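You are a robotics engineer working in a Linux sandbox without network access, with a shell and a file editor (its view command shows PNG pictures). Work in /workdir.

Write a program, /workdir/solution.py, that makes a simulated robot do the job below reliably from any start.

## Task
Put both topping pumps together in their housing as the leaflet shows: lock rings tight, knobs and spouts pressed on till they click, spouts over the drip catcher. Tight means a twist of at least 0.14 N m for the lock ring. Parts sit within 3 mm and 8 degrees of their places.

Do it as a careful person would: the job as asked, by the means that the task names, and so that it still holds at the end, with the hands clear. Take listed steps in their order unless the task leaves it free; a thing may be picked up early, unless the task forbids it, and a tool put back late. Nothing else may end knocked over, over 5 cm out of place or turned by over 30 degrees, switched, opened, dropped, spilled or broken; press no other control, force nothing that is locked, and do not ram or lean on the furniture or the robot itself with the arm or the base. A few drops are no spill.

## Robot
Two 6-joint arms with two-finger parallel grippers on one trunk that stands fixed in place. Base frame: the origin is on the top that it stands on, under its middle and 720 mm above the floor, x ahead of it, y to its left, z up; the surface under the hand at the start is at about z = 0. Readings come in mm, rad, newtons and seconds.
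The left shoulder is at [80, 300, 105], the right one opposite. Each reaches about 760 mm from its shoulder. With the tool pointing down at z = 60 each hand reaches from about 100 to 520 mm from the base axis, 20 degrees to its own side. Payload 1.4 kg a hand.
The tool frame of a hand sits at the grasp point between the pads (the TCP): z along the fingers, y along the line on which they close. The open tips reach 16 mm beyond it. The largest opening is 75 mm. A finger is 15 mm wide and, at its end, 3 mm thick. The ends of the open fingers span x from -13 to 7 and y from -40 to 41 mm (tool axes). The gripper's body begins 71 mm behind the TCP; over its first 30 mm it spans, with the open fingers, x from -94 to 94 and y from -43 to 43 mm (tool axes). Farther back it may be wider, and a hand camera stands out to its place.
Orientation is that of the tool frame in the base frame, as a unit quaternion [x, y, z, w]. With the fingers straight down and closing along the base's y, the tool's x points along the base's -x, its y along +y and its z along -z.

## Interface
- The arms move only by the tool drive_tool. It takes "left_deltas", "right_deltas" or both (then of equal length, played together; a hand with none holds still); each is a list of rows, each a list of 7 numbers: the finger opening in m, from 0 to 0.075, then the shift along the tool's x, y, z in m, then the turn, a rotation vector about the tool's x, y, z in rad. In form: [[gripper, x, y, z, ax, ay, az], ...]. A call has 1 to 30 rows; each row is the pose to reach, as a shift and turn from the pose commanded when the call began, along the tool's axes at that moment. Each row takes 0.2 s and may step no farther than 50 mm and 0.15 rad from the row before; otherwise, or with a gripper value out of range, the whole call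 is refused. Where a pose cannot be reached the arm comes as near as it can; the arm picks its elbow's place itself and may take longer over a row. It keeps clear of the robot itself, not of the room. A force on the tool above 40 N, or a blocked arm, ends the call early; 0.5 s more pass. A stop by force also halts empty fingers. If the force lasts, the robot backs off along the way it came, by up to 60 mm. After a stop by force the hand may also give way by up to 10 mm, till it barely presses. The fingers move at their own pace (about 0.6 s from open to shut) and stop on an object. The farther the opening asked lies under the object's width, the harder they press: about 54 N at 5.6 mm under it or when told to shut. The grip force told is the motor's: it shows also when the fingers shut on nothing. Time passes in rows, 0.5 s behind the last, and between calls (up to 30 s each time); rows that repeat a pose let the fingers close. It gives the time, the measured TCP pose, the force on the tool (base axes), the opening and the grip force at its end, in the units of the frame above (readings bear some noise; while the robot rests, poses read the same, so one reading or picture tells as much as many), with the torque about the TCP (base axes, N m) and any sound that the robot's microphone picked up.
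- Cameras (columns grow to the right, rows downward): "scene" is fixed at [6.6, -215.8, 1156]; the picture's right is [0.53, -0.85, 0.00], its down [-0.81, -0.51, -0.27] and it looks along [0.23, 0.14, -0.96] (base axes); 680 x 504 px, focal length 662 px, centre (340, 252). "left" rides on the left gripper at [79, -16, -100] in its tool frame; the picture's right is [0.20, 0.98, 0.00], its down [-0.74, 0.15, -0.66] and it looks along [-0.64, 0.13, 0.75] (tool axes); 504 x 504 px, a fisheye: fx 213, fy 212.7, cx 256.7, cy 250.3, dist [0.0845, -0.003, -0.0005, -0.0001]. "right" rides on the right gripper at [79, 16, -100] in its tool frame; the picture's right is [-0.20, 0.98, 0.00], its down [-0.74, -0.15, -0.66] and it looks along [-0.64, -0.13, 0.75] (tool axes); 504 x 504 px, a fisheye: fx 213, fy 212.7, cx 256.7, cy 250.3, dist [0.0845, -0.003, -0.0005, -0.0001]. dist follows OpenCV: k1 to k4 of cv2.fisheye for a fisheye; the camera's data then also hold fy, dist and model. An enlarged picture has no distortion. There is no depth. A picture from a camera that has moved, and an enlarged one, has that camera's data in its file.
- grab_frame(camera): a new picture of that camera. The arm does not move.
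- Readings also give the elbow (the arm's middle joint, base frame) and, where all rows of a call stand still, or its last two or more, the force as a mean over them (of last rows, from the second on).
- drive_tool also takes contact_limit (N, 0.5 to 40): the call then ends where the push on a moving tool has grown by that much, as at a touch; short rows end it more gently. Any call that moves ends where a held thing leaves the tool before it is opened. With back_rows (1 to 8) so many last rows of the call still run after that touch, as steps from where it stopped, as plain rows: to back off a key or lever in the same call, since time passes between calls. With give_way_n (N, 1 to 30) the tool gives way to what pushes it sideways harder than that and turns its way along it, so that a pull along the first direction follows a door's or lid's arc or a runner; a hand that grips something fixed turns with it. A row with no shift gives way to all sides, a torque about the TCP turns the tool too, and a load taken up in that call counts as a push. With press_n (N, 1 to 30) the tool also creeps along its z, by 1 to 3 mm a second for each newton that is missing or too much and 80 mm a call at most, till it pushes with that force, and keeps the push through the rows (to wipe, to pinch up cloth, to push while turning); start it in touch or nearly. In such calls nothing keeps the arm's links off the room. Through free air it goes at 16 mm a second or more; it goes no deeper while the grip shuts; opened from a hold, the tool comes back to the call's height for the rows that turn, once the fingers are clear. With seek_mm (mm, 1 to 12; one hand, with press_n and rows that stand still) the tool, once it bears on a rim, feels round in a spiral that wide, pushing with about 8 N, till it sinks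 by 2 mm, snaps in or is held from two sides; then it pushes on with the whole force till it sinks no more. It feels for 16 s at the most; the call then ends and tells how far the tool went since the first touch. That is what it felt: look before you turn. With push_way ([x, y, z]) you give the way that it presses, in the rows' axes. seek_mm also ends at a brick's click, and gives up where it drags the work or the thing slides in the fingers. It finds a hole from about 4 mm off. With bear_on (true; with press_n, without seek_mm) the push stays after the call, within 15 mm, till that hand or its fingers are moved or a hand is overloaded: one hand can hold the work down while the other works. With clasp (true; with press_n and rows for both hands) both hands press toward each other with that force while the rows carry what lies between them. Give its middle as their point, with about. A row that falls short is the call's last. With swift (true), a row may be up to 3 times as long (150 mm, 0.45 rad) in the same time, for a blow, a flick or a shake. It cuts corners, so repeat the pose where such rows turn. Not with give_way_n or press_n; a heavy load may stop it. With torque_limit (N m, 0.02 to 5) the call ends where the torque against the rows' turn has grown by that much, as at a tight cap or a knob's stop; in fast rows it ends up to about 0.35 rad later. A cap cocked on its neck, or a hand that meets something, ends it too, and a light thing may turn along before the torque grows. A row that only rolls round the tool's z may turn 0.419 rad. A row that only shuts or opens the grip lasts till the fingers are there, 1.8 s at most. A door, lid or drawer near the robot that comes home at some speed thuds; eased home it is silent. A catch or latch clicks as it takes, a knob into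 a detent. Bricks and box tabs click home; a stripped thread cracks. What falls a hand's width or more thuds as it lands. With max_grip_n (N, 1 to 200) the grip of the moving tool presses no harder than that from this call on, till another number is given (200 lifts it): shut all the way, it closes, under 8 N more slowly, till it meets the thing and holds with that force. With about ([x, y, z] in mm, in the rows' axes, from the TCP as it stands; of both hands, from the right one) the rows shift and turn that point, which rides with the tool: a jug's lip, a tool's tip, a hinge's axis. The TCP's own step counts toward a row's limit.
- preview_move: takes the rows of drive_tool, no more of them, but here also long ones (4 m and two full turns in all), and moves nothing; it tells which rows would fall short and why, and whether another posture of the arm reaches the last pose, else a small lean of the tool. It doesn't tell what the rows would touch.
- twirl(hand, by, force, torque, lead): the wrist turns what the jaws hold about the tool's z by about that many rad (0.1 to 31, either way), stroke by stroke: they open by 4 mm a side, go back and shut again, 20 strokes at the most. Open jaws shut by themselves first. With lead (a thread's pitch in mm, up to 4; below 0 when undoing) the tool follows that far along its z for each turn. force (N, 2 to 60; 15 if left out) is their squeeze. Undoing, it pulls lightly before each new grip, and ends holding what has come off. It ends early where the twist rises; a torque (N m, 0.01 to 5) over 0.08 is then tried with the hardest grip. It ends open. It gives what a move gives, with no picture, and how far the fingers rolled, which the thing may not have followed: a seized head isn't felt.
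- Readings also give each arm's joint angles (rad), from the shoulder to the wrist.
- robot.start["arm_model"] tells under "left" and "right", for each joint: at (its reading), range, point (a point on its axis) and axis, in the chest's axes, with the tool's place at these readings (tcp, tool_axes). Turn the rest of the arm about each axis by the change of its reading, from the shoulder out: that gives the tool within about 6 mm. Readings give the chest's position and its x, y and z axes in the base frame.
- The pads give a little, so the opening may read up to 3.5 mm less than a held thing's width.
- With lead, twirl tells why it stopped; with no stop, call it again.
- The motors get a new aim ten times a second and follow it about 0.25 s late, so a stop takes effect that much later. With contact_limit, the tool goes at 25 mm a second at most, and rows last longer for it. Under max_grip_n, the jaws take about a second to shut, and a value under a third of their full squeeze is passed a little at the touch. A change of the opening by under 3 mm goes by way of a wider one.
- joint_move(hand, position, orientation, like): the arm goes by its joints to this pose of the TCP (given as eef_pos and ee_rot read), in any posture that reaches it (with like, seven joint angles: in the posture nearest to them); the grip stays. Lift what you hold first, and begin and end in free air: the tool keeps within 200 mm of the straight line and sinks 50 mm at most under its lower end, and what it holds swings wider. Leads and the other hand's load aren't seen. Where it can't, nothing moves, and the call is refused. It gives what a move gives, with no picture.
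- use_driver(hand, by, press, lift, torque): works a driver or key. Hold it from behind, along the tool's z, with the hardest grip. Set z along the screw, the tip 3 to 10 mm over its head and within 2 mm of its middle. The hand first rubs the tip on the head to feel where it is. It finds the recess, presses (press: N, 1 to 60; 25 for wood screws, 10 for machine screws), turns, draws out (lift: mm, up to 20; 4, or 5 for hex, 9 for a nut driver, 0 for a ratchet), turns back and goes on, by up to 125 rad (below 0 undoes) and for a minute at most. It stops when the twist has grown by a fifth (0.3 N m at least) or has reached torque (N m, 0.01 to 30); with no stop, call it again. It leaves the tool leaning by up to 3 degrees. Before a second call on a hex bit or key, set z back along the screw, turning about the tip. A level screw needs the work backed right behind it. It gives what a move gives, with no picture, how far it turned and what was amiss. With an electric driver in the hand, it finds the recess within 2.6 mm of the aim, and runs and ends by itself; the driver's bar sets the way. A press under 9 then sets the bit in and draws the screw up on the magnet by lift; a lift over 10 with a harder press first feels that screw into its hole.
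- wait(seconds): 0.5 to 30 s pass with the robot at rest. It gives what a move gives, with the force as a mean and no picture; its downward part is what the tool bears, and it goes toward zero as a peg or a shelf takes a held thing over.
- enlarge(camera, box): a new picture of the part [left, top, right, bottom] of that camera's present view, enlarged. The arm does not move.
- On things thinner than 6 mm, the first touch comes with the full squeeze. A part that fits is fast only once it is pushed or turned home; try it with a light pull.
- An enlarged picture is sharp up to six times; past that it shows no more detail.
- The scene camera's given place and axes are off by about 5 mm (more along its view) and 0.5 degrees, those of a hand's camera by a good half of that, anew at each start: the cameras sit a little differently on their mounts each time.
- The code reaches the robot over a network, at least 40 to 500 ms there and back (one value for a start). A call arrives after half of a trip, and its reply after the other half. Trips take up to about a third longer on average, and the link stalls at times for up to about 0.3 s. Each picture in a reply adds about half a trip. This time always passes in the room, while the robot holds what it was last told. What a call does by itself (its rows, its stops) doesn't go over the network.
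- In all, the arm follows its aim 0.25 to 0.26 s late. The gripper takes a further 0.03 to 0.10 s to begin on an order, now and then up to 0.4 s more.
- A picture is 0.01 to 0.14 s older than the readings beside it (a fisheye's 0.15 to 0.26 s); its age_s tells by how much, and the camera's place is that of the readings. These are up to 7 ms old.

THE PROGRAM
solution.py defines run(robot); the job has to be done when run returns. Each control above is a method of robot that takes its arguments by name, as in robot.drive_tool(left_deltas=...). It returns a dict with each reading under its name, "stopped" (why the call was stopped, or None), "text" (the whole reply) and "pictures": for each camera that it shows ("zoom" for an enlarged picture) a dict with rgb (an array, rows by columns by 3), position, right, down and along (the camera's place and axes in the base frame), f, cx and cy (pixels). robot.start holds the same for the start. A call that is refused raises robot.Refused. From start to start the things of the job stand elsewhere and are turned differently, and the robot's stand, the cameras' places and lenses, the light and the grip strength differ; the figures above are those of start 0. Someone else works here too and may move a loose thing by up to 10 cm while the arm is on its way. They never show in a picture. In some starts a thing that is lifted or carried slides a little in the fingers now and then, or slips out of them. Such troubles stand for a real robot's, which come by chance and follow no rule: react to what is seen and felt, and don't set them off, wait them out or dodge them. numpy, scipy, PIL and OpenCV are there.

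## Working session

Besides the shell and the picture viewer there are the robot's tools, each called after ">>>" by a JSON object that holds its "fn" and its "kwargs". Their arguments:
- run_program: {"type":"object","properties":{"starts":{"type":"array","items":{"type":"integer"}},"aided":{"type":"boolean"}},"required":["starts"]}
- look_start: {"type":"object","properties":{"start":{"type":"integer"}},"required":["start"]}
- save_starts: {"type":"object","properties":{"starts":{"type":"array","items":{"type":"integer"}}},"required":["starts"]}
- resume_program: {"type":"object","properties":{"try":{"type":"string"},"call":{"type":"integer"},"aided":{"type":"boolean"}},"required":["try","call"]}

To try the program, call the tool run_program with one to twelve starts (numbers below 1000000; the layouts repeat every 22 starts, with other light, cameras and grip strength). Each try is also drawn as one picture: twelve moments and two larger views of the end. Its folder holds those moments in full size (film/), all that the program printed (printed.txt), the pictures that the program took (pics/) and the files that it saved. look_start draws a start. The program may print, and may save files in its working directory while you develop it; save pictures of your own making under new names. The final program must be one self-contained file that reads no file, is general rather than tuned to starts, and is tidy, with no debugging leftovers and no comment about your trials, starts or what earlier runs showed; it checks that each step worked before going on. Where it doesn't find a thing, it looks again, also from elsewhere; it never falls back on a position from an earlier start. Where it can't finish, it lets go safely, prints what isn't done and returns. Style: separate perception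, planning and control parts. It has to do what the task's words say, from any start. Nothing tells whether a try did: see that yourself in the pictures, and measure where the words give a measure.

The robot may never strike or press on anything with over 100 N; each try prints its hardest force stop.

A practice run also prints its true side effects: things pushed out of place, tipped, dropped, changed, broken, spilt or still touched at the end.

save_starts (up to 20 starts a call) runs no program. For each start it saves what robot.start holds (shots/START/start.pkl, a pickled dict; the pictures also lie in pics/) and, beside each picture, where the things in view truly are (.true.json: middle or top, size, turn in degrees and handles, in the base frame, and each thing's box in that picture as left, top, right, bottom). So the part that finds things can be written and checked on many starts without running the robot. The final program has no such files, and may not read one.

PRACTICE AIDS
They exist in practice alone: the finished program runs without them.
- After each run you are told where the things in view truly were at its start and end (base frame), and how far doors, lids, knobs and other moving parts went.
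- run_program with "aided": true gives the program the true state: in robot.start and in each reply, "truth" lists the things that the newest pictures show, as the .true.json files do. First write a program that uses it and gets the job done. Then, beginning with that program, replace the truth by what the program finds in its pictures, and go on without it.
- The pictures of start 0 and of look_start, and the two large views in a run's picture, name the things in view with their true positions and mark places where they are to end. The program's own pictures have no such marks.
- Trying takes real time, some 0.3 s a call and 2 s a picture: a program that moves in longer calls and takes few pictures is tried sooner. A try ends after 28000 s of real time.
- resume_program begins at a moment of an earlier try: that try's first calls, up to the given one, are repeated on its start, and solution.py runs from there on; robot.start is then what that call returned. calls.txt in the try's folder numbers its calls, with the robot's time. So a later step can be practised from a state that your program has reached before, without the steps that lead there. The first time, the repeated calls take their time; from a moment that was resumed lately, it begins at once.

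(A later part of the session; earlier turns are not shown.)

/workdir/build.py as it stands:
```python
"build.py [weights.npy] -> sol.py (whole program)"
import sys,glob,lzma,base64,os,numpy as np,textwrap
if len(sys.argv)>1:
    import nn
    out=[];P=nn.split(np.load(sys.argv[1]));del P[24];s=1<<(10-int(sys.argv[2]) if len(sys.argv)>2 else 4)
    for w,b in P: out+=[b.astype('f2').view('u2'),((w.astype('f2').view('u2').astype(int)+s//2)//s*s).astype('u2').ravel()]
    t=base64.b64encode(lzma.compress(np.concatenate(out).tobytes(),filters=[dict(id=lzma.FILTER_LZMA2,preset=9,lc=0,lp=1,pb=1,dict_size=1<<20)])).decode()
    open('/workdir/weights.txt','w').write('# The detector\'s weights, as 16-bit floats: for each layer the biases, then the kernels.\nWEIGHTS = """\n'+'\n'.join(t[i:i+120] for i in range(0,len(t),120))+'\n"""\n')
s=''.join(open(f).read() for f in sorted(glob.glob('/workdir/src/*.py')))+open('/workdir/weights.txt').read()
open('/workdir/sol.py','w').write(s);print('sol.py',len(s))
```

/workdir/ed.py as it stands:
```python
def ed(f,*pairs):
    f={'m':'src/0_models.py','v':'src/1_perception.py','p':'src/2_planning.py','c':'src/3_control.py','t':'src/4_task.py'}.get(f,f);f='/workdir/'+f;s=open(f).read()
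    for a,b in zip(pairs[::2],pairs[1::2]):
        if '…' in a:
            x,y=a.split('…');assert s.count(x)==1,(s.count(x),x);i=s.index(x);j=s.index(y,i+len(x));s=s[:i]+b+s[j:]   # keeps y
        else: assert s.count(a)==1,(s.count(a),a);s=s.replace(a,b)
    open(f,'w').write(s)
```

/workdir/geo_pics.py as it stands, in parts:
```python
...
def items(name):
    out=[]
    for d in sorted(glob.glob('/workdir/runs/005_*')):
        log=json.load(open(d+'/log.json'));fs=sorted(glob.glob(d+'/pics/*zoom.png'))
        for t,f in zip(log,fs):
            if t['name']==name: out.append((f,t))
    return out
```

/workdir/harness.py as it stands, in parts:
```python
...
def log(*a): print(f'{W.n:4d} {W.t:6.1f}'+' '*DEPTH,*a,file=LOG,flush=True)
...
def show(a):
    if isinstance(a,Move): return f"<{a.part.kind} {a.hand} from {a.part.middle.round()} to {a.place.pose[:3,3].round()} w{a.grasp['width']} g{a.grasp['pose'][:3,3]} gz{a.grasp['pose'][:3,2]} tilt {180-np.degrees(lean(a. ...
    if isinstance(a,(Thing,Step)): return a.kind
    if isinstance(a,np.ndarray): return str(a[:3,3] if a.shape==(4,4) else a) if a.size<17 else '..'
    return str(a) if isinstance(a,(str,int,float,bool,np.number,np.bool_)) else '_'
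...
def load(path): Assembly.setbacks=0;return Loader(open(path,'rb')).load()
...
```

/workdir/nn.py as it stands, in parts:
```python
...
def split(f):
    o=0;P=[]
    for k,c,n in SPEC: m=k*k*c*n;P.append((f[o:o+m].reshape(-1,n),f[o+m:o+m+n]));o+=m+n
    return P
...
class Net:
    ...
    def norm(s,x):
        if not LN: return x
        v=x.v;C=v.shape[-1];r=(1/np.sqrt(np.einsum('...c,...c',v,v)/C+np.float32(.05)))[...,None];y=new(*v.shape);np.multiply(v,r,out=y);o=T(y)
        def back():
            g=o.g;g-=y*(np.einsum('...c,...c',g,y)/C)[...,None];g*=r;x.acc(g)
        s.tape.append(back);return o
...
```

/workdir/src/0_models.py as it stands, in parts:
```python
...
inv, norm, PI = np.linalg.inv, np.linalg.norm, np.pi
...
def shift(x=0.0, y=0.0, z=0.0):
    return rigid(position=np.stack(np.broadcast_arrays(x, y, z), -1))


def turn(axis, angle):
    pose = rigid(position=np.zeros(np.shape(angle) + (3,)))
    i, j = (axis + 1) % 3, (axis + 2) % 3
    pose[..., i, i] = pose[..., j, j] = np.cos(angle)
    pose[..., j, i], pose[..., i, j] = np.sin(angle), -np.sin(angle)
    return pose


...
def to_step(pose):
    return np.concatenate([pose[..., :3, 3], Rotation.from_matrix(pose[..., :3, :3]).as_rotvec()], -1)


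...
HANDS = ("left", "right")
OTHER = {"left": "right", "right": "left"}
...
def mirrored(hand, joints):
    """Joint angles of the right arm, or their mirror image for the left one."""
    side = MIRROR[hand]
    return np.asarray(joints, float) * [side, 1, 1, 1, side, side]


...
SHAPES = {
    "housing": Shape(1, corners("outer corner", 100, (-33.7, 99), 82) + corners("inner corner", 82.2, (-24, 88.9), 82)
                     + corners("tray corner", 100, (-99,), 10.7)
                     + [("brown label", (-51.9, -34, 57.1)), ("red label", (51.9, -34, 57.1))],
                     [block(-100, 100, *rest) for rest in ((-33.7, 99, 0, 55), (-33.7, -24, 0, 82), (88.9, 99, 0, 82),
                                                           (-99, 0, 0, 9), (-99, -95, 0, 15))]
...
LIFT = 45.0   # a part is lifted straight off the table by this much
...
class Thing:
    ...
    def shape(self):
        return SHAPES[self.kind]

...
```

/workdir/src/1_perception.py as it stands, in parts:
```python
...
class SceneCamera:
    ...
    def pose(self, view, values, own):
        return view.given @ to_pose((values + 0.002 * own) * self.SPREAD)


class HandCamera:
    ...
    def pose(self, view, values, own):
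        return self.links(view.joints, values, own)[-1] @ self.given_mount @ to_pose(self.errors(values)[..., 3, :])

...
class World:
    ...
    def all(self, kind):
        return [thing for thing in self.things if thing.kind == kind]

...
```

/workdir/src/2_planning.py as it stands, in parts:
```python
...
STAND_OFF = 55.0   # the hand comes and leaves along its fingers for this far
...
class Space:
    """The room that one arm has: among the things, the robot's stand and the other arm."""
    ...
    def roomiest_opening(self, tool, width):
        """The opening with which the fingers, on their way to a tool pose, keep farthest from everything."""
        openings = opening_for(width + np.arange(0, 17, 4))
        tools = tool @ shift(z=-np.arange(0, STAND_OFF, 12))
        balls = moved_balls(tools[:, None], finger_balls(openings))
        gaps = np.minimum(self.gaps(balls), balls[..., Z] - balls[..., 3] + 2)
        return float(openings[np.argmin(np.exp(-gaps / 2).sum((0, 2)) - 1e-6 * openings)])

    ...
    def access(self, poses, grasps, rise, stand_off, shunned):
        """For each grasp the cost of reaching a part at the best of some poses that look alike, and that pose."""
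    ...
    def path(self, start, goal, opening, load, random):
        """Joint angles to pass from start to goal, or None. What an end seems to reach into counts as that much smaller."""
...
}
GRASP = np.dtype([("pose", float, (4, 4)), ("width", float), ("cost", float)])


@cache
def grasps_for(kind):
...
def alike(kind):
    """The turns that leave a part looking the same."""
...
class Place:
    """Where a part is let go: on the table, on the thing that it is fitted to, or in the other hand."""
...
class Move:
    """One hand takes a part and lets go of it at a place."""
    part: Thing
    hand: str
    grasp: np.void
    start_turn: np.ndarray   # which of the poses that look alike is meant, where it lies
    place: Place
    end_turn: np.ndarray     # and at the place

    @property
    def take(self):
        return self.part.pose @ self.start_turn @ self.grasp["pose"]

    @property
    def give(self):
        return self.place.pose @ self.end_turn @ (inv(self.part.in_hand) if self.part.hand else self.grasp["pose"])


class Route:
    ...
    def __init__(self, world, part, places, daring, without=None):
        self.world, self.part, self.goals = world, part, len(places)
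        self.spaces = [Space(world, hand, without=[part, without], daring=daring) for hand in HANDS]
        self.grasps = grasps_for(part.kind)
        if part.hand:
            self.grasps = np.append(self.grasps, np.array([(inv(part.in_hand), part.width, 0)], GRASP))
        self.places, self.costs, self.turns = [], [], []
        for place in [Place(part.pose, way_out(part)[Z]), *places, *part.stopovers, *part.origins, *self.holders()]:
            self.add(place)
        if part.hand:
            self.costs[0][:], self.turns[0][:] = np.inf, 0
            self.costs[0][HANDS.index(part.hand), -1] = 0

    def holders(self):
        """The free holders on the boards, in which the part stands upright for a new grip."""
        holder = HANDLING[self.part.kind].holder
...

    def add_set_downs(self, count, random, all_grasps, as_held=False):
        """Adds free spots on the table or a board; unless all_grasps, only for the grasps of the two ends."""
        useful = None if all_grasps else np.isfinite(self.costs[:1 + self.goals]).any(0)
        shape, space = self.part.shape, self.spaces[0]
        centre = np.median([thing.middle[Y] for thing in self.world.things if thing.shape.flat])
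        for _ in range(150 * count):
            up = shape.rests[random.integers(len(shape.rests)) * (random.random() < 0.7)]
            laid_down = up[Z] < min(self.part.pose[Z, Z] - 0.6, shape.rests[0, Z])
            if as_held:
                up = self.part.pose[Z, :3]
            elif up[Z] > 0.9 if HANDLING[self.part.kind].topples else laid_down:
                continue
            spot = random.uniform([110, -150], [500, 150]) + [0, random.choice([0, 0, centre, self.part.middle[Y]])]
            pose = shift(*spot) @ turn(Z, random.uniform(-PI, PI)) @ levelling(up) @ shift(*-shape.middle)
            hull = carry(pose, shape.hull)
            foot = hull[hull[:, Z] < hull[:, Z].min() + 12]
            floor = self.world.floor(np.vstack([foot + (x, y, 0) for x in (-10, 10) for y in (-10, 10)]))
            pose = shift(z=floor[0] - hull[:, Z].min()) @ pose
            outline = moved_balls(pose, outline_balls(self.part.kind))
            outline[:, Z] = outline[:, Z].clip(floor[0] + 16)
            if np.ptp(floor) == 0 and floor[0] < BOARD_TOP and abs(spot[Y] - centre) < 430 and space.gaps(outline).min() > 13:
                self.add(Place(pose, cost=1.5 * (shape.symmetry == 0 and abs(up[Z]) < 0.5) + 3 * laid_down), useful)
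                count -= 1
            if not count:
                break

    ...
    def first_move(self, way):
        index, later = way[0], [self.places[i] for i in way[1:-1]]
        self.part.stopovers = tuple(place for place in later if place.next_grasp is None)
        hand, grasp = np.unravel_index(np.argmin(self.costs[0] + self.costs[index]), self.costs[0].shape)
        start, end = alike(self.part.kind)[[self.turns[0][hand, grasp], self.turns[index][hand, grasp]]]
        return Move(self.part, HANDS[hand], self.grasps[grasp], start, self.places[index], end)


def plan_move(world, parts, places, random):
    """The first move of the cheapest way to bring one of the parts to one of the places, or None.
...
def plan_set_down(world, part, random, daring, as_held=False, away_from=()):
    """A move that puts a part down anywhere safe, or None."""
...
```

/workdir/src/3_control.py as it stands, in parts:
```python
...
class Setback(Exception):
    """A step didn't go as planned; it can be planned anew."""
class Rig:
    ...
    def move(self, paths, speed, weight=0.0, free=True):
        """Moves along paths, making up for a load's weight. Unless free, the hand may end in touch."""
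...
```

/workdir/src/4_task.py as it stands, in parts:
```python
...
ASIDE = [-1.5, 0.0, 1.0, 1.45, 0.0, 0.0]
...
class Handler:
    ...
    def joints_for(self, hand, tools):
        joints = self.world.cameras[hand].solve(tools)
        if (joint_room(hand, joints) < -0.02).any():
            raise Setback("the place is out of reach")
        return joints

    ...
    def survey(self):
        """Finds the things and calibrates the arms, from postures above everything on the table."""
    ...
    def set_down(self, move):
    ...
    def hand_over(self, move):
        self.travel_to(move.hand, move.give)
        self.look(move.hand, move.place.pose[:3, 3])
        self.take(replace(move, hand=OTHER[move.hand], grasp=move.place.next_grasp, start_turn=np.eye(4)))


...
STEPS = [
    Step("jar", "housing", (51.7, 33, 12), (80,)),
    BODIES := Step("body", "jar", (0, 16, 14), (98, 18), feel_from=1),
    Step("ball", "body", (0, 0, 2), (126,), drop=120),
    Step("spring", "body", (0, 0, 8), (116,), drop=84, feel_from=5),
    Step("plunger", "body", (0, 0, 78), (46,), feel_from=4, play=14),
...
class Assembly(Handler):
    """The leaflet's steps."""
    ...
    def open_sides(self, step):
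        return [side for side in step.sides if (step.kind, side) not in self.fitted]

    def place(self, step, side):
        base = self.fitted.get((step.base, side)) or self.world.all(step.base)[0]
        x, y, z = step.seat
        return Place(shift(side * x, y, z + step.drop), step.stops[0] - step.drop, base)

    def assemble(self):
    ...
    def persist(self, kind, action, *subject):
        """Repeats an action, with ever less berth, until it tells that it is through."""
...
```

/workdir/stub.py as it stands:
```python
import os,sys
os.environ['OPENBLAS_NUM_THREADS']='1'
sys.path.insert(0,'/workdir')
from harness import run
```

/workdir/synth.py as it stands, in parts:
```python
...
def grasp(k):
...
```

```bash
cd /workdir && cat > e.py <<'EOF'
from ed import ed
ed('p','''("width", float), ("cost", float)])
''','''("width", float), ("cost", float)])
SLANTS = [shift(z=10) @ turn(Z, swivel) @ turn(X, sideways) @ shift(z=-10)
          for swivel in (0, 0.13) for sideways in (0, 0.09, -0.09, 0.18, -0.18) if swivel or sideways]
''',
'''            self.costs[0][HANDS.index(part.hand), -1] = 0
''','''            self.costs[0][HANDS.index(part.hand), -1] = 0
        elif daring > 2 and self.costs[0].min() > 8 and part.shape.radius < 60 and not part.fitted:
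            self.add_slants()
''',
'''        self.places, self.costs, self.turns = [], [], []
''','''        self.places, self.costs, self.turns = [], [], []
        self.slants = np.tile(np.eye(4), (len(HANDS), len(self.grasps), 1, 1))
''',
'''    def add_set_downs(''','''    def add_slants(self):
        """Where a small part lies cramped, the hand may come a little askew; the pads then set the part right."""
        start, grasps = self.places[0], self.grasps.copy()
        for slant, (i, space) in product(SLANTS, enumerate(self.spaces)):
            grasps["pose"] = self.grasps["pose"] @ slant
            costs, turns = space.access(start.pose @ alike(self.part.kind), grasps, start.rise, STAND_OFF, self.part.failed_takes)
            costs += 1.5 + grasps["cost"] / 2
            better = i, costs < self.costs[0][i]
            self.costs[0][better], self.turns[0][better], self.slants[better] = costs[better[1]], turns[better[1]], slant

    def add_set_downs(''',
'''        return Move(self.part, HANDS[hand], self.grasps[grasp], start, self.places[index], end)''',
'''        return Move(self.part, HANDS[hand], self.grasps[grasp], start, self.places[index], end, self.slants[hand, grasp])''',
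'''    end_turn: np.ndarray     # and at the place
''','''    end_turn: np.ndarray     # and at the place
    slant: np.ndarray        # how the hand stands askew of the grasp before it closes
''',
'''self.start_turn @ self.grasp["pose"]
''','''self.start_turn @ self.grasp["pose"] @ self.slant
''')
ed('t','grasp=move.place.next_grasp, start_turn=np.eye(4))','grasp=move.place.next_grasp, start_turn=np.eye(4), slant=np.eye(4))')
EOF
python3 e.py && python3 build.py && grep -n "Move(" src/*.py | cut -c1-80 && python3 -c "
from sol import *
print({k:round(s.radius) for k,s in SHAPES.items()})" && cat > t_nook.py <<'EOF'
import os,sys,time
os.environ['OPENBLAS_NUM_THREADS']='1'
import harness,numpy as np
from sol import *
job=harness.load('runs/037_start341/ck356.pkl');w=job.world
ring=[t for t in w.all('ring') if not t.fitted][0];step=STEPS[5]
for x in map(int,sys.argv[1:]):
    for y in (-165,-134,-75):
        ring.pose=shift(x,y,0);ring.stopovers=();t0=time.time()
        m=plan_move(w,[ring],[job.place(step,s) for s in job.open_sides(step)],job.random);t1=time.time()
        if not m: print(x,y,None);continue
        sp=Space(w,m.hand,[mirrored(OTHER[m.hand],ASIDE)]);op=sp.roomiest_opening(m.take,46)
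        p=sp.path(mirrored(m.hand,ASIDE),job.joints_for(m.hand,m.take@shift(z=-STAND_OFF)),op,None,job.random)
        take=m.take;give=m.give;ring.hand,ring.in_hand=m.hand,inv(m.grasp['pose'])
        sp=Space(w,m.hand,[mirrored(OTHER[m.hand],ASIDE)])
        p2=sp.path(job.joints_for(m.hand,shift(z=LIFT)@take),job.joints_for(m.hand,shift(z=m.place.rise)@give),46,ring,job.random);ring.hand=None
        print(x,y,harness.show(m),to_step(m.slant)[3:].round(2).tolist(),f'{t1-t0:.0f}s',p is not None,p2 is not None,f'{time.time()-t1:.0f}s',flush=True)
EOF
(python3 t_nook.py 425 437 > /tmp/a.txt 2>&1 & python3 t_nook.py 431 468 > /tmp/b.txt 2>&1; wait); cat /tmp/a.txt /tmp/b.txt
```

```text
sol.py 837555
src/2_planning.py:580:        return Move(self.part, HANDS[hand], self.grasps[gr
{'housing': 147, 'left board': 179, 'right board': 179, 'leaflet': 275, 'jar': 79, 'body': 73, 'ball': 9, 'spring': 37, 'plunger': 44, 'ring': 25, 'brown knob': 22, 'red knob': 22, 'spout': 44, 'catcher': 94}
425 -165 <ring right from [ 425. -165.    9.] to [123. -30.   0.] w46.0 g[-0.  0. 22.] gz[ 0.  0. -1.] tilt 5/0> [-0.09, -0.01, 0.13] 4s True True 0s
425 -134 <ring right from [ 425. -134.    9.] to [139.   9.   0.] w46.0 g[-0.  0. 22.] gz[ 0.  0. -1.] tilt 10/0> [-0.18, -0.01, 0.13] 4s True True 0s
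425 -75 <ring right from [425. -75.   9.] to [134. -31.   0.] w46.0 g[-2.3  0.  21.8] gz[ 0.2  0.  -1. ] tilt 14/10> [0.18, 0.0, 0.0] 7s True True 0s
437 -165 <ring right from [ 437. -165.    9.] to [ 347. -175.  134.] w46.0 g[-4.4  0.  21.2] gz[ 0.3  0.  -0.9] tilt 22/20> [-0.18, 0.0, 0.0] 6s True True 0s
437 -134 <ring right from [ 437. -134.    9.] to [ 347. -175.  134.] w46.0 g[-4.4  0.  21.2] gz[ 0.3  0.  -0.9] tilt 22/20> [-0.18, 0.0, 0.0] 6s True True 0s
437 -75 <ring right from [437. -75.   9.] to [ 347. -175.  134.] w46.0 g[-1.2  0.  15.9] gz[ 0.2  0.  -1. ] tilt 10/10> [0.0, 0.0, 0.0] 3s True True 0s
431 -165 <ring right from [ 431. -165.    9.] to [123. -30.   0.] w46.0 g[-0.  0. 22.] gz[ 0.  0. -1.] tilt 10/0> [-0.18, 0.0, 0.0] 6s True True 0s
431 -134 <ring right from [ 431. -134.    9.] to [146. -24.   0.] w46.0 g[-0.  0. 22.] gz[ 0.  0. -1.] tilt 10/0> [-0.18, -0.01, 0.13] 4s True True 1s
431 -75 <ring right from [431. -75.   9.] to [127.   9.   0.] w46.0 g[-2.3  0.  21.8] gz[ 0.2  0.  -1. ] tilt 14/10> [0.18, 0.0, 0.0] 5s True True 0s
468 -165 <ring right from [ 468. -165.    9.] to [ 347. -175.  134.] w46.0 g[-4.4  0.  21.2] gz[ 0.3  0.  -0.9] tilt 21/20> [0.09, 0.0, 0.0] 2s True True 0s
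468 -134 <ring right from [ 468. -134.    9.] to [ 347. -175.  134.] w46.0 g[-4.4  0.  21.2] gz[ 0.3  0.  -0.9] tilt 22/20> [0.18, 0.0, 0.0] 3s True True 0s
468 -75 <ring right from [468. -75.   9.] to [ 347. -175.  134.] w46.0 g[-4.4  0.  21.2] gz[ 0.3  0.  -0.9] tilt 21/20> [-0.09, -0.01, 0.13] 2s True True 0s
```

```bash
cd /workdir && cat > x_nook.py <<'EOF'
import numpy as np, sol, harness, os
from sol import *
def go(job,W,log):
    start=int(os.getcwd().split('start')[-1]);w=job.world
    Assembly.tighten=lambda *a,**k:True
    if start!=385:
        STEPS[:]=[s for s in STEPS if s.kind!='ball']
        job.survey();Assembly.survey=lambda s:None
        H=w.all('housing')[0].pose[:3,3]
        near=lambda kind,p:min(w.all(kind),key=lambda t:norm(t.middle-p))
        spring,ring=near('spring',(453,-122,35)),near('ring',(448,-195,9))
        dx,dy={341:(139,-10),363:(129,-25),319:(166,0)}[start]
        def away(daring):
            if not job.held: job.take(m:=plan_set_down(w,spring,job.random,2*daring+2,away_from=[H+(150,0,0)]))
            else: m=plan_set_down(w,job.held,job.random,2*daring+2,away_from=[H+(150,0,0)])
            job.set_down(m);return True
        def nook(daring):
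            m=plan_move(w,[job.held or near('ring',ring.middle)],[pl:=Place(shift(H[0]+dx,H[1]+dy,0))],job.random)
            if not m: raise Setback('no plan')
            if not job.held: job.take(m)
            job.set_down(m) if m.place.next_grasp is None else job.hand_over(m)
            return m.place is pl
        try:
            job.persist('away',away);job.persist('nook',nook)
        except Setback as e: print(e)
        for r in w.all('ring'): r.origins=();r.stopovers=()
        log('NOOK set',[r.middle for r in w.all('ring')])
    job.assemble()
EOF
echo '{"patience":8,"turns":[0,1],"steps":["jar","body","ball","spring","plunger","ring"],"extra":"x_nook"}' > cfg.json; cat sol.py stub.py > solution.py
```

```text
(no output)
```

>>> {"fn": "run_program", "kwargs": {"starts": [385,341,363,319], "aided": true}}

```text
start 385: the program ran to its end; ended at 512 s after 409 calls; force stops 0; side effects: none; picture: runs/041_start385/film.png
truly, at the start (base frame, mm): pump housing middle [303.0, -125.0, 41.0], turned -90.0 degrees; drip catcher middle [317.0, -628.0, 10.0], turned -130.0 degrees; pump jar middle [372.0, 223.0, 58.0], turned 21.0 degrees; pump body middle [517.0, 261.0, 57.0], turned -157.0 degrees; valve ball middle [65.0, -99.0, 8.0], turned -112.0 degrees; return spring middle [453.0, -122.0, 35.0], turned 106.0 degrees; plunger middle [287.0, 68.0, 50.0], turned -100.0 degrees; pump jar middle [387.0, -460.0, 58.0], turned -29.0 degrees; pump body middle [542.0, -435.0, 57.0], turned -159.0 degrees; valve ball middle [144.0, -25.0, 8.0], turned 63.0 degrees; return spring middle [384.0, -286.0, 43.0], turned -76.0 degrees; plunger middle [126.0, -290.0, 9.0], turned -84.0 degrees; lock ring middle [450.0, -43.0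, 9.0], turned 21.0 degrees; pump knob middle [103.0, 83.0, 13.0], turned 84.0 degrees; spout middle [381.0, 73.0, 16.0], turned 173.0 degrees; lock ring middle [448.0, -195.0, 9.0], turned 179.0 degrees
truly, at the end (base frame, mm): pump housing middle [303.0, -125.0, 41.0], turned -90.0 degrees; drip catcher middle [317.0, -628.0, 10.0], turned -130.0 degrees; pump jar middle [335.0, -74.0, 62.0], turned 90.0 degrees; pump body middle [335.0, -74.0, 83.0], turned -90.0 degrees; plunger middle [353.0, -177.0, 146.0], turned -114.0 degrees; pump jar middle [337.0, -176.0, 62.0], turned -90.0 degrees; pump body middle [337.0, -176.0, 83.0], turned -90.0 degrees; plunger middle [351.0, -74.0, 146.0], turned 146.0 degrees; lock ring middle [353.0, -176.0, 143.0], turned 66.0 degrees; pump knob middle [103.0, 83.0, 13.0], turned 84.0 degrees; spout middle [381.0, 73.0, 16.0], turned 173.0 degrees; lock ring middle [351.0, -74.0, 143.0], turned -163.0 degrees; pump knob middle [139.0, -90.0, 13.0], turned -74.0 degrees; spout middle [137.0, -392.0, 8.0], turned 72.0 degrees
spring: stopped in row 5 (right hand): the held thing left the tool; the commanded pose is now the measured one
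KeyError: ('spout', -1)
done 12 fitted 12 missing []

start 341: the program ran to its end; ended at 509 s after 391 calls; force stops 0; side effects: none; picture: runs/041_start341/film.png
truly, at the start (base frame, mm): pump housing middle [303.0, -125.0, 41.0], turned -90.0 degrees; drip catcher middle [317.0, -628.0, 10.0], turned -130.0 degrees; pump jar middle [372.0, 223.0, 58.0], turned 20.0 degrees; pump body middle [517.0, 261.0, 57.0], turned -157.0 degrees; return spring middle [453.0, -122.0, 35.0], turned 106.0 degrees; plunger middle [287.0, 68.0, 50.0], turned -100.0 degrees; pump jar middle [387.0, -460.0, 58.0], turned -29.0 degrees; pump body middle [542.0, -435.0, 57.0], turned -159.0 degrees; return spring middle [384.0, -286.0, 43.0], turned -76.0 degrees; plunger middle [126.0, -290.0, 9.0], turned -84.0 degrees; lock ring middle [450.0, -43.0, 9.0], turned 21.0 degrees; pump knob middle [103.0, 83.0, 13.0], turned 84.0 degrees; spout middle [381.0, 73.0, 16.0], turned 173.0 degrees; lock ring middle [448.0, -195.0, 9.0], turned 179.0 degrees; pump knob middle [139.0, -90.0, 13.0], turned -74.0 degrees; spout middle [137.0, -392.0, 8.0], turned 72.0 degrees
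truly, at the end (base frame, mm): pump housing middle [303.0, -125.0, 41.0], turned -90.0 degrees; drip catcher middle [317.0, -628.0, 10.0], turned -130.0 degrees; pump jar middle [335.0, -74.0, 62.0], turned 90.0 degrees; pump body middle [335.0, -73.0, 83.0], turned -90.0 degrees; plunger middle [353.0, -176.0, 146.0], turned -115.0 degrees; pump jar middle [337.0, -176.0, 62.0], turned -90.0 degrees; pump body middle [337.0, -176.0, 83.0], turned -90.0 degrees; plunger middle [351.0, -73.0, 146.0], turned 118.0 degrees; lock ring middle [351.0, -73.0, 143.0], turned 67.0 degrees; pump knob middle [103.0, 83.0, 13.0], turned 84.0 degrees; spout middle [381.0, 73.0, 16.0], turned 173.0 degrees; lock ring middle [353.0, -176.0, 143.0], turned 115.0 degrees; pump knob middle [139.0, -90.0, 13.0], turned -74.0 degrees; spout middle [137.0, -392.0, 8.0], turned 72.0 degrees
KeyError: ('spout', -1)
done 10 fitted 10 missing []

start 363: the program ran to its end; ended at 690 s after 423 calls; force stops 0; side effects: none; picture: runs/041_start363/film.png
truly, at the start (base frame, mm): pump housing middle [303.0, -125.0, 41.0], turned -90.0 degrees; drip catcher middle [317.0, -628.0, 10.0], turned -130.0 degrees; pump jar middle [372.0, 223.0, 58.0], turned 20.0 degrees; pump body middle [517.0, 261.0, 57.0], turned -157.0 degrees; valve ball middle [65.0, -99.0, 8.0], turned -112.0 degrees; return spring middle [453.0, -122.0, 35.0], turned 106.0 degrees; plunger middle [287.0, 68.0, 50.0], turned -100.0 degrees; pump jar middle [387.0, -460.0, 58.0], turned -29.0 degrees; pump body middle [542.0, -435.0, 57.0], turned -159.0 degrees; valve ball middle [144.0, -25.0, 8.0], turned 63.0 degrees; return spring middle [384.0, -286.0, 43.0], turned -76.0 degrees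; plunger middle [126.0, -290.0, 9.0], turned -84.0 degrees; lock ring middle [450.0, -43.0, 9.0], turned 21.0 degrees; pump knob middle [103.0, 83.0, 13.0], turned 84.0 degrees; spout middle [381.0, 73.0, 16.0], turned 173.0 degrees; lock ring middle [448.0, -195.0, 9.0], turned 179.0 degrees
truly, at the end (base frame, mm): pump housing middle [303.0, -125.0, 41.0], turned -90.0 degrees; drip catcher middle [317.0, -628.0, 10.0], turned -130.0 degrees; pump jar middle [337.0, -73.0, 62.0], turned 90.0 degrees; pump body middle [336.0, -73.0, 83.0], turned -89.0 degrees; valve ball middle [65.0, -99.0, 8.0], turned -112.0 degrees; plunger middle [354.0, -177.0, 146.0], turned -116.0 degrees; pump jar middle [337.0, -178.0, 62.0], turned -90.0 degrees; pump body middle [338.0, -177.0, 83.0], turned -90.0 degrees; valve ball middle [144.0, -25.0, 8.0], turned 63.0 degrees; plunger middle [353.0, -73.0, 146.0], turned -122.0 degrees; lock ring middle [352.0, -73.0, 143.0], turned 82.0 degrees; pump knob middle [103.0, 83.0, 13.0], turned 84.0 degrees; spout middle [381.0, 73.0, 16.0], turned 173.0 degrees; lock ring middle [354.0, -177.0, 143.0], turned 96.0 degrees; pump knob middle [139.0, -90.0, 13.0], turned -74.0 degrees; spout middle [137.0, -392.0, 8.0], turned 72.0 degrees
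KeyError: ('spout', -1)
done 10 fitted 10 missing []

start 319: the program ran to its end; ended at 632 s after 447 calls; force stops 1, the hardest at 40 N; side effects: none; picture: runs/041_start319/film.png
truly, at the start (base frame, mm): pump housing middle [303.0, -125.0, 41.0], turned -90.0 degrees; drip catcher middle [317.0, -628.0, 10.0], turned -130.0 degrees; pump jar middle [372.0, 223.0, 58.0], turned 20.0 degrees; pump body middle [517.0, 261.0, 57.0], turned -157.0 degrees; valve ball middle [65.0, -99.0, 8.0], turned -112.0 degrees; return spring middle [453.0, -122.0, 35.0], turned 106.0 degrees; plunger middle [287.0, 68.0, 50.0], turned -100.0 degrees; pump jar middle [387.0, -460.0, 58.0], turned -29.0 degrees; pump body middle [542.0, -435.0, 57.0], turned -159.0 degrees; valve ball middle [144.0, -25.0, 8.0], turned 63.0 degrees; return spring middle [384.0, -286.0, 43.0], turned -76.0 degrees; plunger middle [126.0, -290.0, 9.0], turned -84.0 degrees; lock ring middle [450.0, -43.0, 9.0], turned 21.0 degrees; pump knob middle [103.0, 83.0, 13.0], turned 84.0 degrees; spout middle [381.0, 73.0, 16.0], turned 173.0 degrees; lock ring middle [448.0, -195.0, 9.0], turned 179.0 degrees
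truly, at the end (base frame, mm): pump housing middle [303.0, -125.0, 41.0], turned -90.0 degrees; drip catcher middle [317.0, -628.0, 10.0], turned -130.0 degrees; pump jar middle [335.0, -74.0, 62.0], turned 90.0 degrees; pump body middle [334.0, -74.0, 83.0], turned -90.0 degrees; valve ball middle [65.0, -99.0, 8.0], turned -112.0 degrees; plunger middle [354.0, -177.0, 146.0], turned -132.0 degrees; pump jar middle [337.0, -177.0, 62.0], turned -90.0 degrees; pump body middle [338.0, -177.0, 83.0], turned -90.0 degrees; plunger middle [350.0, -74.0, 146.0], turned -173.0 degrees; lock ring middle [350.0, -74.0, 143.0], turned 66.0 degrees; spout middle [381.0, 73.0, 16.0], turned 173.0 degrees; lock ring middle [354.0, -177.0, 143.0], turned -110.0 degrees; pump knob middle [139.0, -90.0, 13.0], turned -74.0 degrees; spout middle [137.0, -392.0, 8.0], turned 72.0 degrees
body: stopped in row 6 (left hand): the held thing left the tool; the commanded pose is now the measured one
KeyError: ('spout', -1)
done 10 fitted 10 missing []
```

```bash
cd /workdir; for s in 385 341 363 319; do echo == $s; grep "NOOK\|SETBACK\|plan <ring\|plan None" runs/041_start$s/log.txt | sed 's/array//g; s/  */ /g' | cut -c1-190; done; grep -n -i "force on\|blocked\|overload\|exceed" runs/041_start319/log.txt | cut -c1-420
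```

```text
== 385
 202 274.0 SETBACK stopped in row 5 (right hand): the held thing left the tool; the commanded pose is now the measured one
 338 432.2 plan <ring right from [445. -45. 9.] to [ 346. -178. 134.] w46.0 g[-4.4 0. 21.2] gz[ 0.3 0. -0.9] tilt 20/20> 1.4s
 375 469.4 plan <ring right from [ 441. -197. 9.] to [345. -74. 133.] w46.0 g[-4.4 0. 21.2] gz[ 0.3 0. -0.9] tilt 24/20> 1.3s
== 341
 54 85.3 plan <ring right from [ 442. -194. 9.] to [ 436. -134. 0.] w46.0 g[-2.3 0. 21.8] gz[ 0.2 0. -1. ] tilt 10/10> 0.1s
 84 112.3 NOOK set [([444.4, -41.1, 8.9]), ([ 436. , -134.3, 8.8])]
 320 428.4 plan <ring left from [445. -41. 9.] to [345. -72. 134.] w46.0 g[-9.2 0. 18.2] gz[ 0.7 0. -0.7] tilt 45/45> 0.9s
 356 460.7 plan <ring right from [ 437. -135. 9.] to [ 346. -175. 134.] w46.0 g[-4.4 0. 21.2] gz[ 0.3 0. -0.9] tilt 22/20> 3.1s
== 363
 55 102.9 plan <ring right from [ 442. -197. 9.] to [ 426. -152. 0.] w46.0 g[-2.3 0. 21.8] gz[ 0.2 0. -1. ] tilt 10/10> 0.1s
 74 129.4 NOOK set [([444.8, -44.1, 8.9]), ([ 428.4, -152.3, 8.8])]
 325 536.0 plan <ring left from [445. -44. 9.] to [347. -74. 133.] w46.0 g[-9.2 0. 18.2] gz[ 0.7 0. -0.7] tilt 45/45> 0.4s
 362 584.9 plan <ring right from [ 430. -153. 9.] to [139. 38. 0.] w46.0 g[-0. 0. 22.] gz[ 0. 0. -1.] tilt 10/0> 3.2s
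 389 632.0 plan <ring right from [137. 37. 9.] to [ 348. -179. 134.] w46.0 g[-3.4 0. 18.4] gz[ 0.3 0. -0.9] tilt 20/20> 0.2s
== 319
 57 95.4 plan <ring right from [ 442. -195. 9.] to [ 463. -125. 0.] w46.0 g[-4.4 0. 21.2] gz[ 0.3 0. -0.9] tilt 20/20> 0.1s
 87 126.9 NOOK set [([444.5, -42.6, 9.1]), ([ 464.8, -123.6, 8.8])]
 175 266.9 SETBACK stopped in row 6 (left hand): the held thing left the tool; the commanded pose is now the measured one
 375 535.3 plan <ring left from [445. -42. 9.] to [345. -73. 134.] w46.0 g[-9.2 0. 18.2] gz[ 0.7 0. -0.7] tilt 45/45> 1.1s
 406 571.7 plan <ring right from [ 464. -124. 9.] to [ 348. -176. 134.] w46.0 g[-6.5 0. 20.3] gz[ 0.5 0. -0.9] tilt 30/30> 2.5s
483: 333  482.2   . r 1 {'max_grip_n': 35} [ 159.9 -274.3   21.2] F [0.1 3.5 9.7] T [0.02, 0.04, 0.02] w 24.1 stopped in row 1 (right hand): the force on the tool passed its limit at 40 N (the readings are from after the stop); the commanded pose is now the measured one stops so far: 1, the hardest at 40 N | stopped in row 1 (right hand): the force on the tool passed its limit at 40 N (the readings are from after the
```

```bash
cd /workdir && sed -n 466,490p runs/041_start319/log.txt | cut -c1-230; grep -c "passed its limit" runs/03[5-7]*/log.txt | grep -v ":0"; cat src/3_control.py
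```

```text
 323  460.2   travel left [-0.4 -0.1  1.7  0.3  0.9 -1.1]
 324  471.2    . l 13  [338.3  -0.9 353.8] F [0.8 0.2 0.8] T [0.03, 0.03, -0.02] w 60.9  
 324  471.2  take <plunger right from [ 119. -288.    9.] to [ 291. -114.  241.] w25.0 g[13.5  0.   6. ] gz[-1.  0. -0.] tilt 31/55>
 324  471.2   approach <plunger right from [ 119. -288.    9.] to [ 291. -114.  241.] w25.0 g[13.5  0.   6. ] gz[-1.  0. -0.] tilt 31/55>
 324  471.2    travel right [ 0.8 -0.2  2.3  1.3  0.4  0.9]
 325  474.1     . r 11  [ 156.2 -246.3   69.6] F [ 0.1 -1.  -0.1] T [0.02, 0.05, 0.0] w 36.6  
 325  474.1    look right _
 326  474.1    seen ['r22']  
 327  476.8    . r 6  [ 159.7 -272.6   23.9] F [-0.7  3.   6.2] T [0.03, 0.0, 0.01] w 36.6  
 327  476.8    look right
 328  476.8    seen ['r16']  
 329  478.6    . r 3  [ 159.6 -272.8   23.8] F [-0.6  4.8  8.6] T [0.11, 0.04, 0.0] w 36.6  
 329  478.6    look right
 330  478.6    seen ['r17']  
 331  480.4    . r 3  [ 159.5 -272.9   23.6] F [ 1.3  4.3 10.3] T [0.23, 0.08, -0.04] w 36.5  
 331  480.4    look right
 332  480.4    seen ['r16']  
 333  482.2   . r 1 {'max_grip_n': 35} [ 159.9 -274.3   21.2] F [0.1 3.5 9.7] T [0.02, 0.04, 0.02] w 24.1 stopped in row 1 (right hand): the force on the tool passed its limit at 40 N (the readings are from after the stop); the co
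 334  483.7   . r 4  [ 173.6 -274.9   33.5] F [-0.9  1.6 -2.3] T [0.02, -0.05, -0.02] w 24.2  stops so far: 1, the hardest at 40 N
 334  483.7  hand_over <plunger right from [ 120. -288.    9.] to [ 291. -114.  241.] w25.0 g[13.5  0.   6. ] gz[-1.  0. -0.] tilt 31/55>
 334  483.7   travel right [ 0.2 -0.6  2.2  0.7 -0.6  1.5]
 335  490.2    . r 28  [ 286.  -122.   257.1] F [-1.  -0.4 -0.5] T [-0.05, 0.02, -0.03] w 24.2  stops so far: 1, the hardest at 40 N
 335  490.2   look right [ 291.3 -113.9  241.3]
 338  490.2   seen ['s16', 'l40', 'r47'] *plunger [0.6 0.1 2.2] 71/74 ev 0.7
 338  490.2   take <plunger left from [262. -87. 254.] to [ 291. -114.  241.] w10.0 g[ 0.  0. 70.] gz[ 0.4 -0.4 -0.8] tilt 70/55>
runs/036_start310/log.txt:2
runs/036_start320/log.txt:2


# ======================================================================================================
# CONTROL
# ======================================================================================================

class Setback(Exception):
    """A step didn't go as planned; it can be planned anew."""


class Rig:
    """The calls to the robot, in joint angles as they are read."""

    def __init__(self, robot):
        self.robot, self.reading = robot, robot.start
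        self.aim = {hand: self.joints(hand) for hand in HANDS}   # what the motors were last told
        self.lag = {hand: np.zeros(6) for hand in HANDS}         # how far a loaded arm stays behind that
        self.trail = {hand: [self.aim[hand]] for hand in HANDS}  # the postures that it came through
        self.opening = dict.fromkeys(HANDS, FULL_OPENING)
        self.slipped = False                                     # a part has left the fingers since the last grip
        self.clicked = False                                     # one has clicked home since the last was fitted

    def joints(self, hand):
        return mirrored(hand, np.delete(self.reading[f"{hand}_joint angles"], 2) - [0, 0, 0, 0, PI / 2, 0])

    def width(self, hand):
        return self.reading[f"{hand}_width"]

    def torque(self, hand):
        return self.reading[f"{hand}_ft_torque"]

    def mount(self, hand):
        return inv(tool_pose(hand, self.joints(hand))) @ camera_pose(self.robot.start["pictures"][hand])

    def picture(self, camera, box=None):
        reply = self.robot.enlarge(camera=camera, box=box) if box else self.robot.grab_frame(camera=camera)
        return reply["pictures"]["zoom" if box else camera]

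    def box_around(self, camera, point, size):
        """The part of a camera's view that shows so many mm around a point in its axes, or None."""
        picture = self.robot.start["pictures"][camera]
        if not in_picture(picture, point, 8):
            return None
        for half in range(126, 41, -2):
            centre = pixels_of(picture, point).clip(half, np.array(picture["rgb"].shape[1::-1]) - half)
            rays = rays_of(picture, centre + half * np.array([(-1, -1), (-1, 1), (1, -1), (1, 1)]))
            if np.ptp(rays[:, :2] / rays[:, 2:], axis=0).max() * point[Z] < size:
                break
        return np.r_[centre - half, centre + half].astype(int).tolist()

    def drive(self, rows, **options):
        """Takes the hands through rows of joint angles. Gives why they were stopped, or None."""
        for at in range(0, len(next(iter(rows.values()))), 30):
            for hand, joints in rows.items():
                steps = to_step(inv(tool_pose(hand, self.aim[hand])) @ tool_pose(hand, joints[at:at + 30]))
                openings = np.full(len(steps), self.opening[hand])
                options[f"{hand}_deltas"] = np.c_[openings / 1000, steps[:, :3] / 1000, steps[:, 3:]].tolist()
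            try:
                self.reading = self.robot.drive_tool(**options)
            except self.robot.Refused as refusal:
                raise Setback(f"a move was refused: {refusal}") from refusal
            stopped = self.reading["stopped"]
            self.clicked |= any(sound in str(self.reading.get("heard")) for sound in ("snap", "click"))
            self.slipped |= "left the tool" in str(stopped)
            for hand, joints in rows.items():
                way, short = joints[at:at + 30], f"{hand} hand out of reach" in self.reading["text"]
                if short := short and not close_to(*tool_pose(hand, np.array([way[-1], self.joints(hand)])), 7, 0.06):
                    stopped = stopped or "the arm fell short"
                self.aim[hand] = self.joints(hand) if stopped else way[-1]
                self.trail[hand] += list(way[:norm(way - self.aim[hand], axis=1).argmin()])
                if short and len(rows) == 1 < len(way):
                    self.step_back(hand)
            if stopped:
                return stopped
        return None

    def step_back(self, hand):
        """Takes one long step back along the trail. Where the robot's guard has halted an arm, no short step gets away."""
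        trail, aim = self.trail[hand], self.aim[hand]
        while len(trail) > 1 and norm(trail[-1] - aim) < 0.05:
            trail.pop()
        self.drive({hand: aim + (trail[-1] - aim)[None] / max(1, norm(trail[-1] - aim) / 0.055)})

    def follow(self, paths, speed, rest=0, **options):
        """Drives along paths of joint angles at so many mm a second on each leg, then rests for some rows."""
        timed = {}
        for hand, path in paths.items():
            fine = divided(np.vstack([self.aim[hand], path]), 10)
            tools = tool_pose(hand, fine)
            steps = to_step(inv(tools[:-1]) @ tools[1:])
            lengths = np.maximum(norm(steps[:, :3], axis=1), 340 * norm(steps[:, 3:], axis=1))
            timed[hand] = fine, np.r_[0, np.cumsum(lengths.reshape(-1, 10) / np.reshape(speed, (-1, 1)) + 1e-9)]
        count = int(max(times[-1] for _, times in timed.values()) / 0.2) + 2
        share = np.r_[np.arange(0.5, count - 1), count - 1, [count - 1] * rest] / (count - 1)
        return self.drive({hand: np.array([np.interp(share * times[-1], times, angles) for angles in fine.T]).T
                           for hand, (fine, times) in timed.items()}, **options)

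    def move(self, paths, speed, weight=0.0, free=True):
        """Moves along paths, making up for a load's weight. Unless free, the hand may end in touch."""
        lift = {hand: joint_give(hand, np.array(path), weight * UP) for hand, path in paths.items()}
        stopped = self.follow({hand: path + lift[hand] + self.lag[hand] for hand, path in paths.items()}, speed, rest=1)
        if stopped:
            raise Setback(stopped)
        for hand in paths if free else ():
            behind = self.aim[hand] - lift[hand][-1] - self.joints(hand)
            if weight:
                self.lag[hand] += 0.7 * (behind.clip(-0.06, 0.06) - self.lag[hand])
            else:
                self.aim[hand] = self.aim[hand] - 0.7 * behind

    def push(self, hand, joints, force, speed=40, **options):
        """Aims so that the hand, standing at these joint angles, presses straight down with this force."""
        return self.follow({hand: joints + joint_give(hand, joints, -force * UP)}, speed, rest=2, **options)

    def seek(self, hand, down):
        """Feels round for a hole under the held part; down is given in the tool's axes."""
        if not self.drive({hand: self.aim[hand][None]}, press_n=5, seek_mm=5, push_way=down.tolist()):
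            self.aim[hand] = self.joints(hand)
            self.push(hand, self.aim[hand], 6, speed=6, contact_limit=0.5)   # only a stop tells where the aim is
        self.lag[hand] = np.zeros(6)

    def grip(self, hand, squeeze):
        self.opening[hand], self.slipped = 0.0, False
        self.drive({hand: self.aim[hand][None]}, max_grip_n=squeeze)
        return self.width(hand)

    def relax(self, hand):
        """Stops pressing, so that the hand won't spring when it lets go."""
        self.lag[hand] = np.zeros(6)
        self.follow({hand: self.joints(hand)}, 80)

    def open(self, hand, opening):
        """Opens the fingers, but only as far as they go without pressing on anything."""
        self.opening[hand], self.lag[hand] = float(opening), np.zeros(6)
        self.drive({hand: self.aim[hand][None]})
        if self.width(hand) < opening - 5:
            self.opening[hand] = max(self.width(hand) - 3.5, 0.0)
            self.drive({hand: self.aim[hand][None]})
```

```bash
cd /workdir && python3 build.py && cp sol.py solution.py && cp sol.py final_c.py && python3 -c "import solution" && cp cfg_full.json cfg.json
```

```text
sol.py 837555
```

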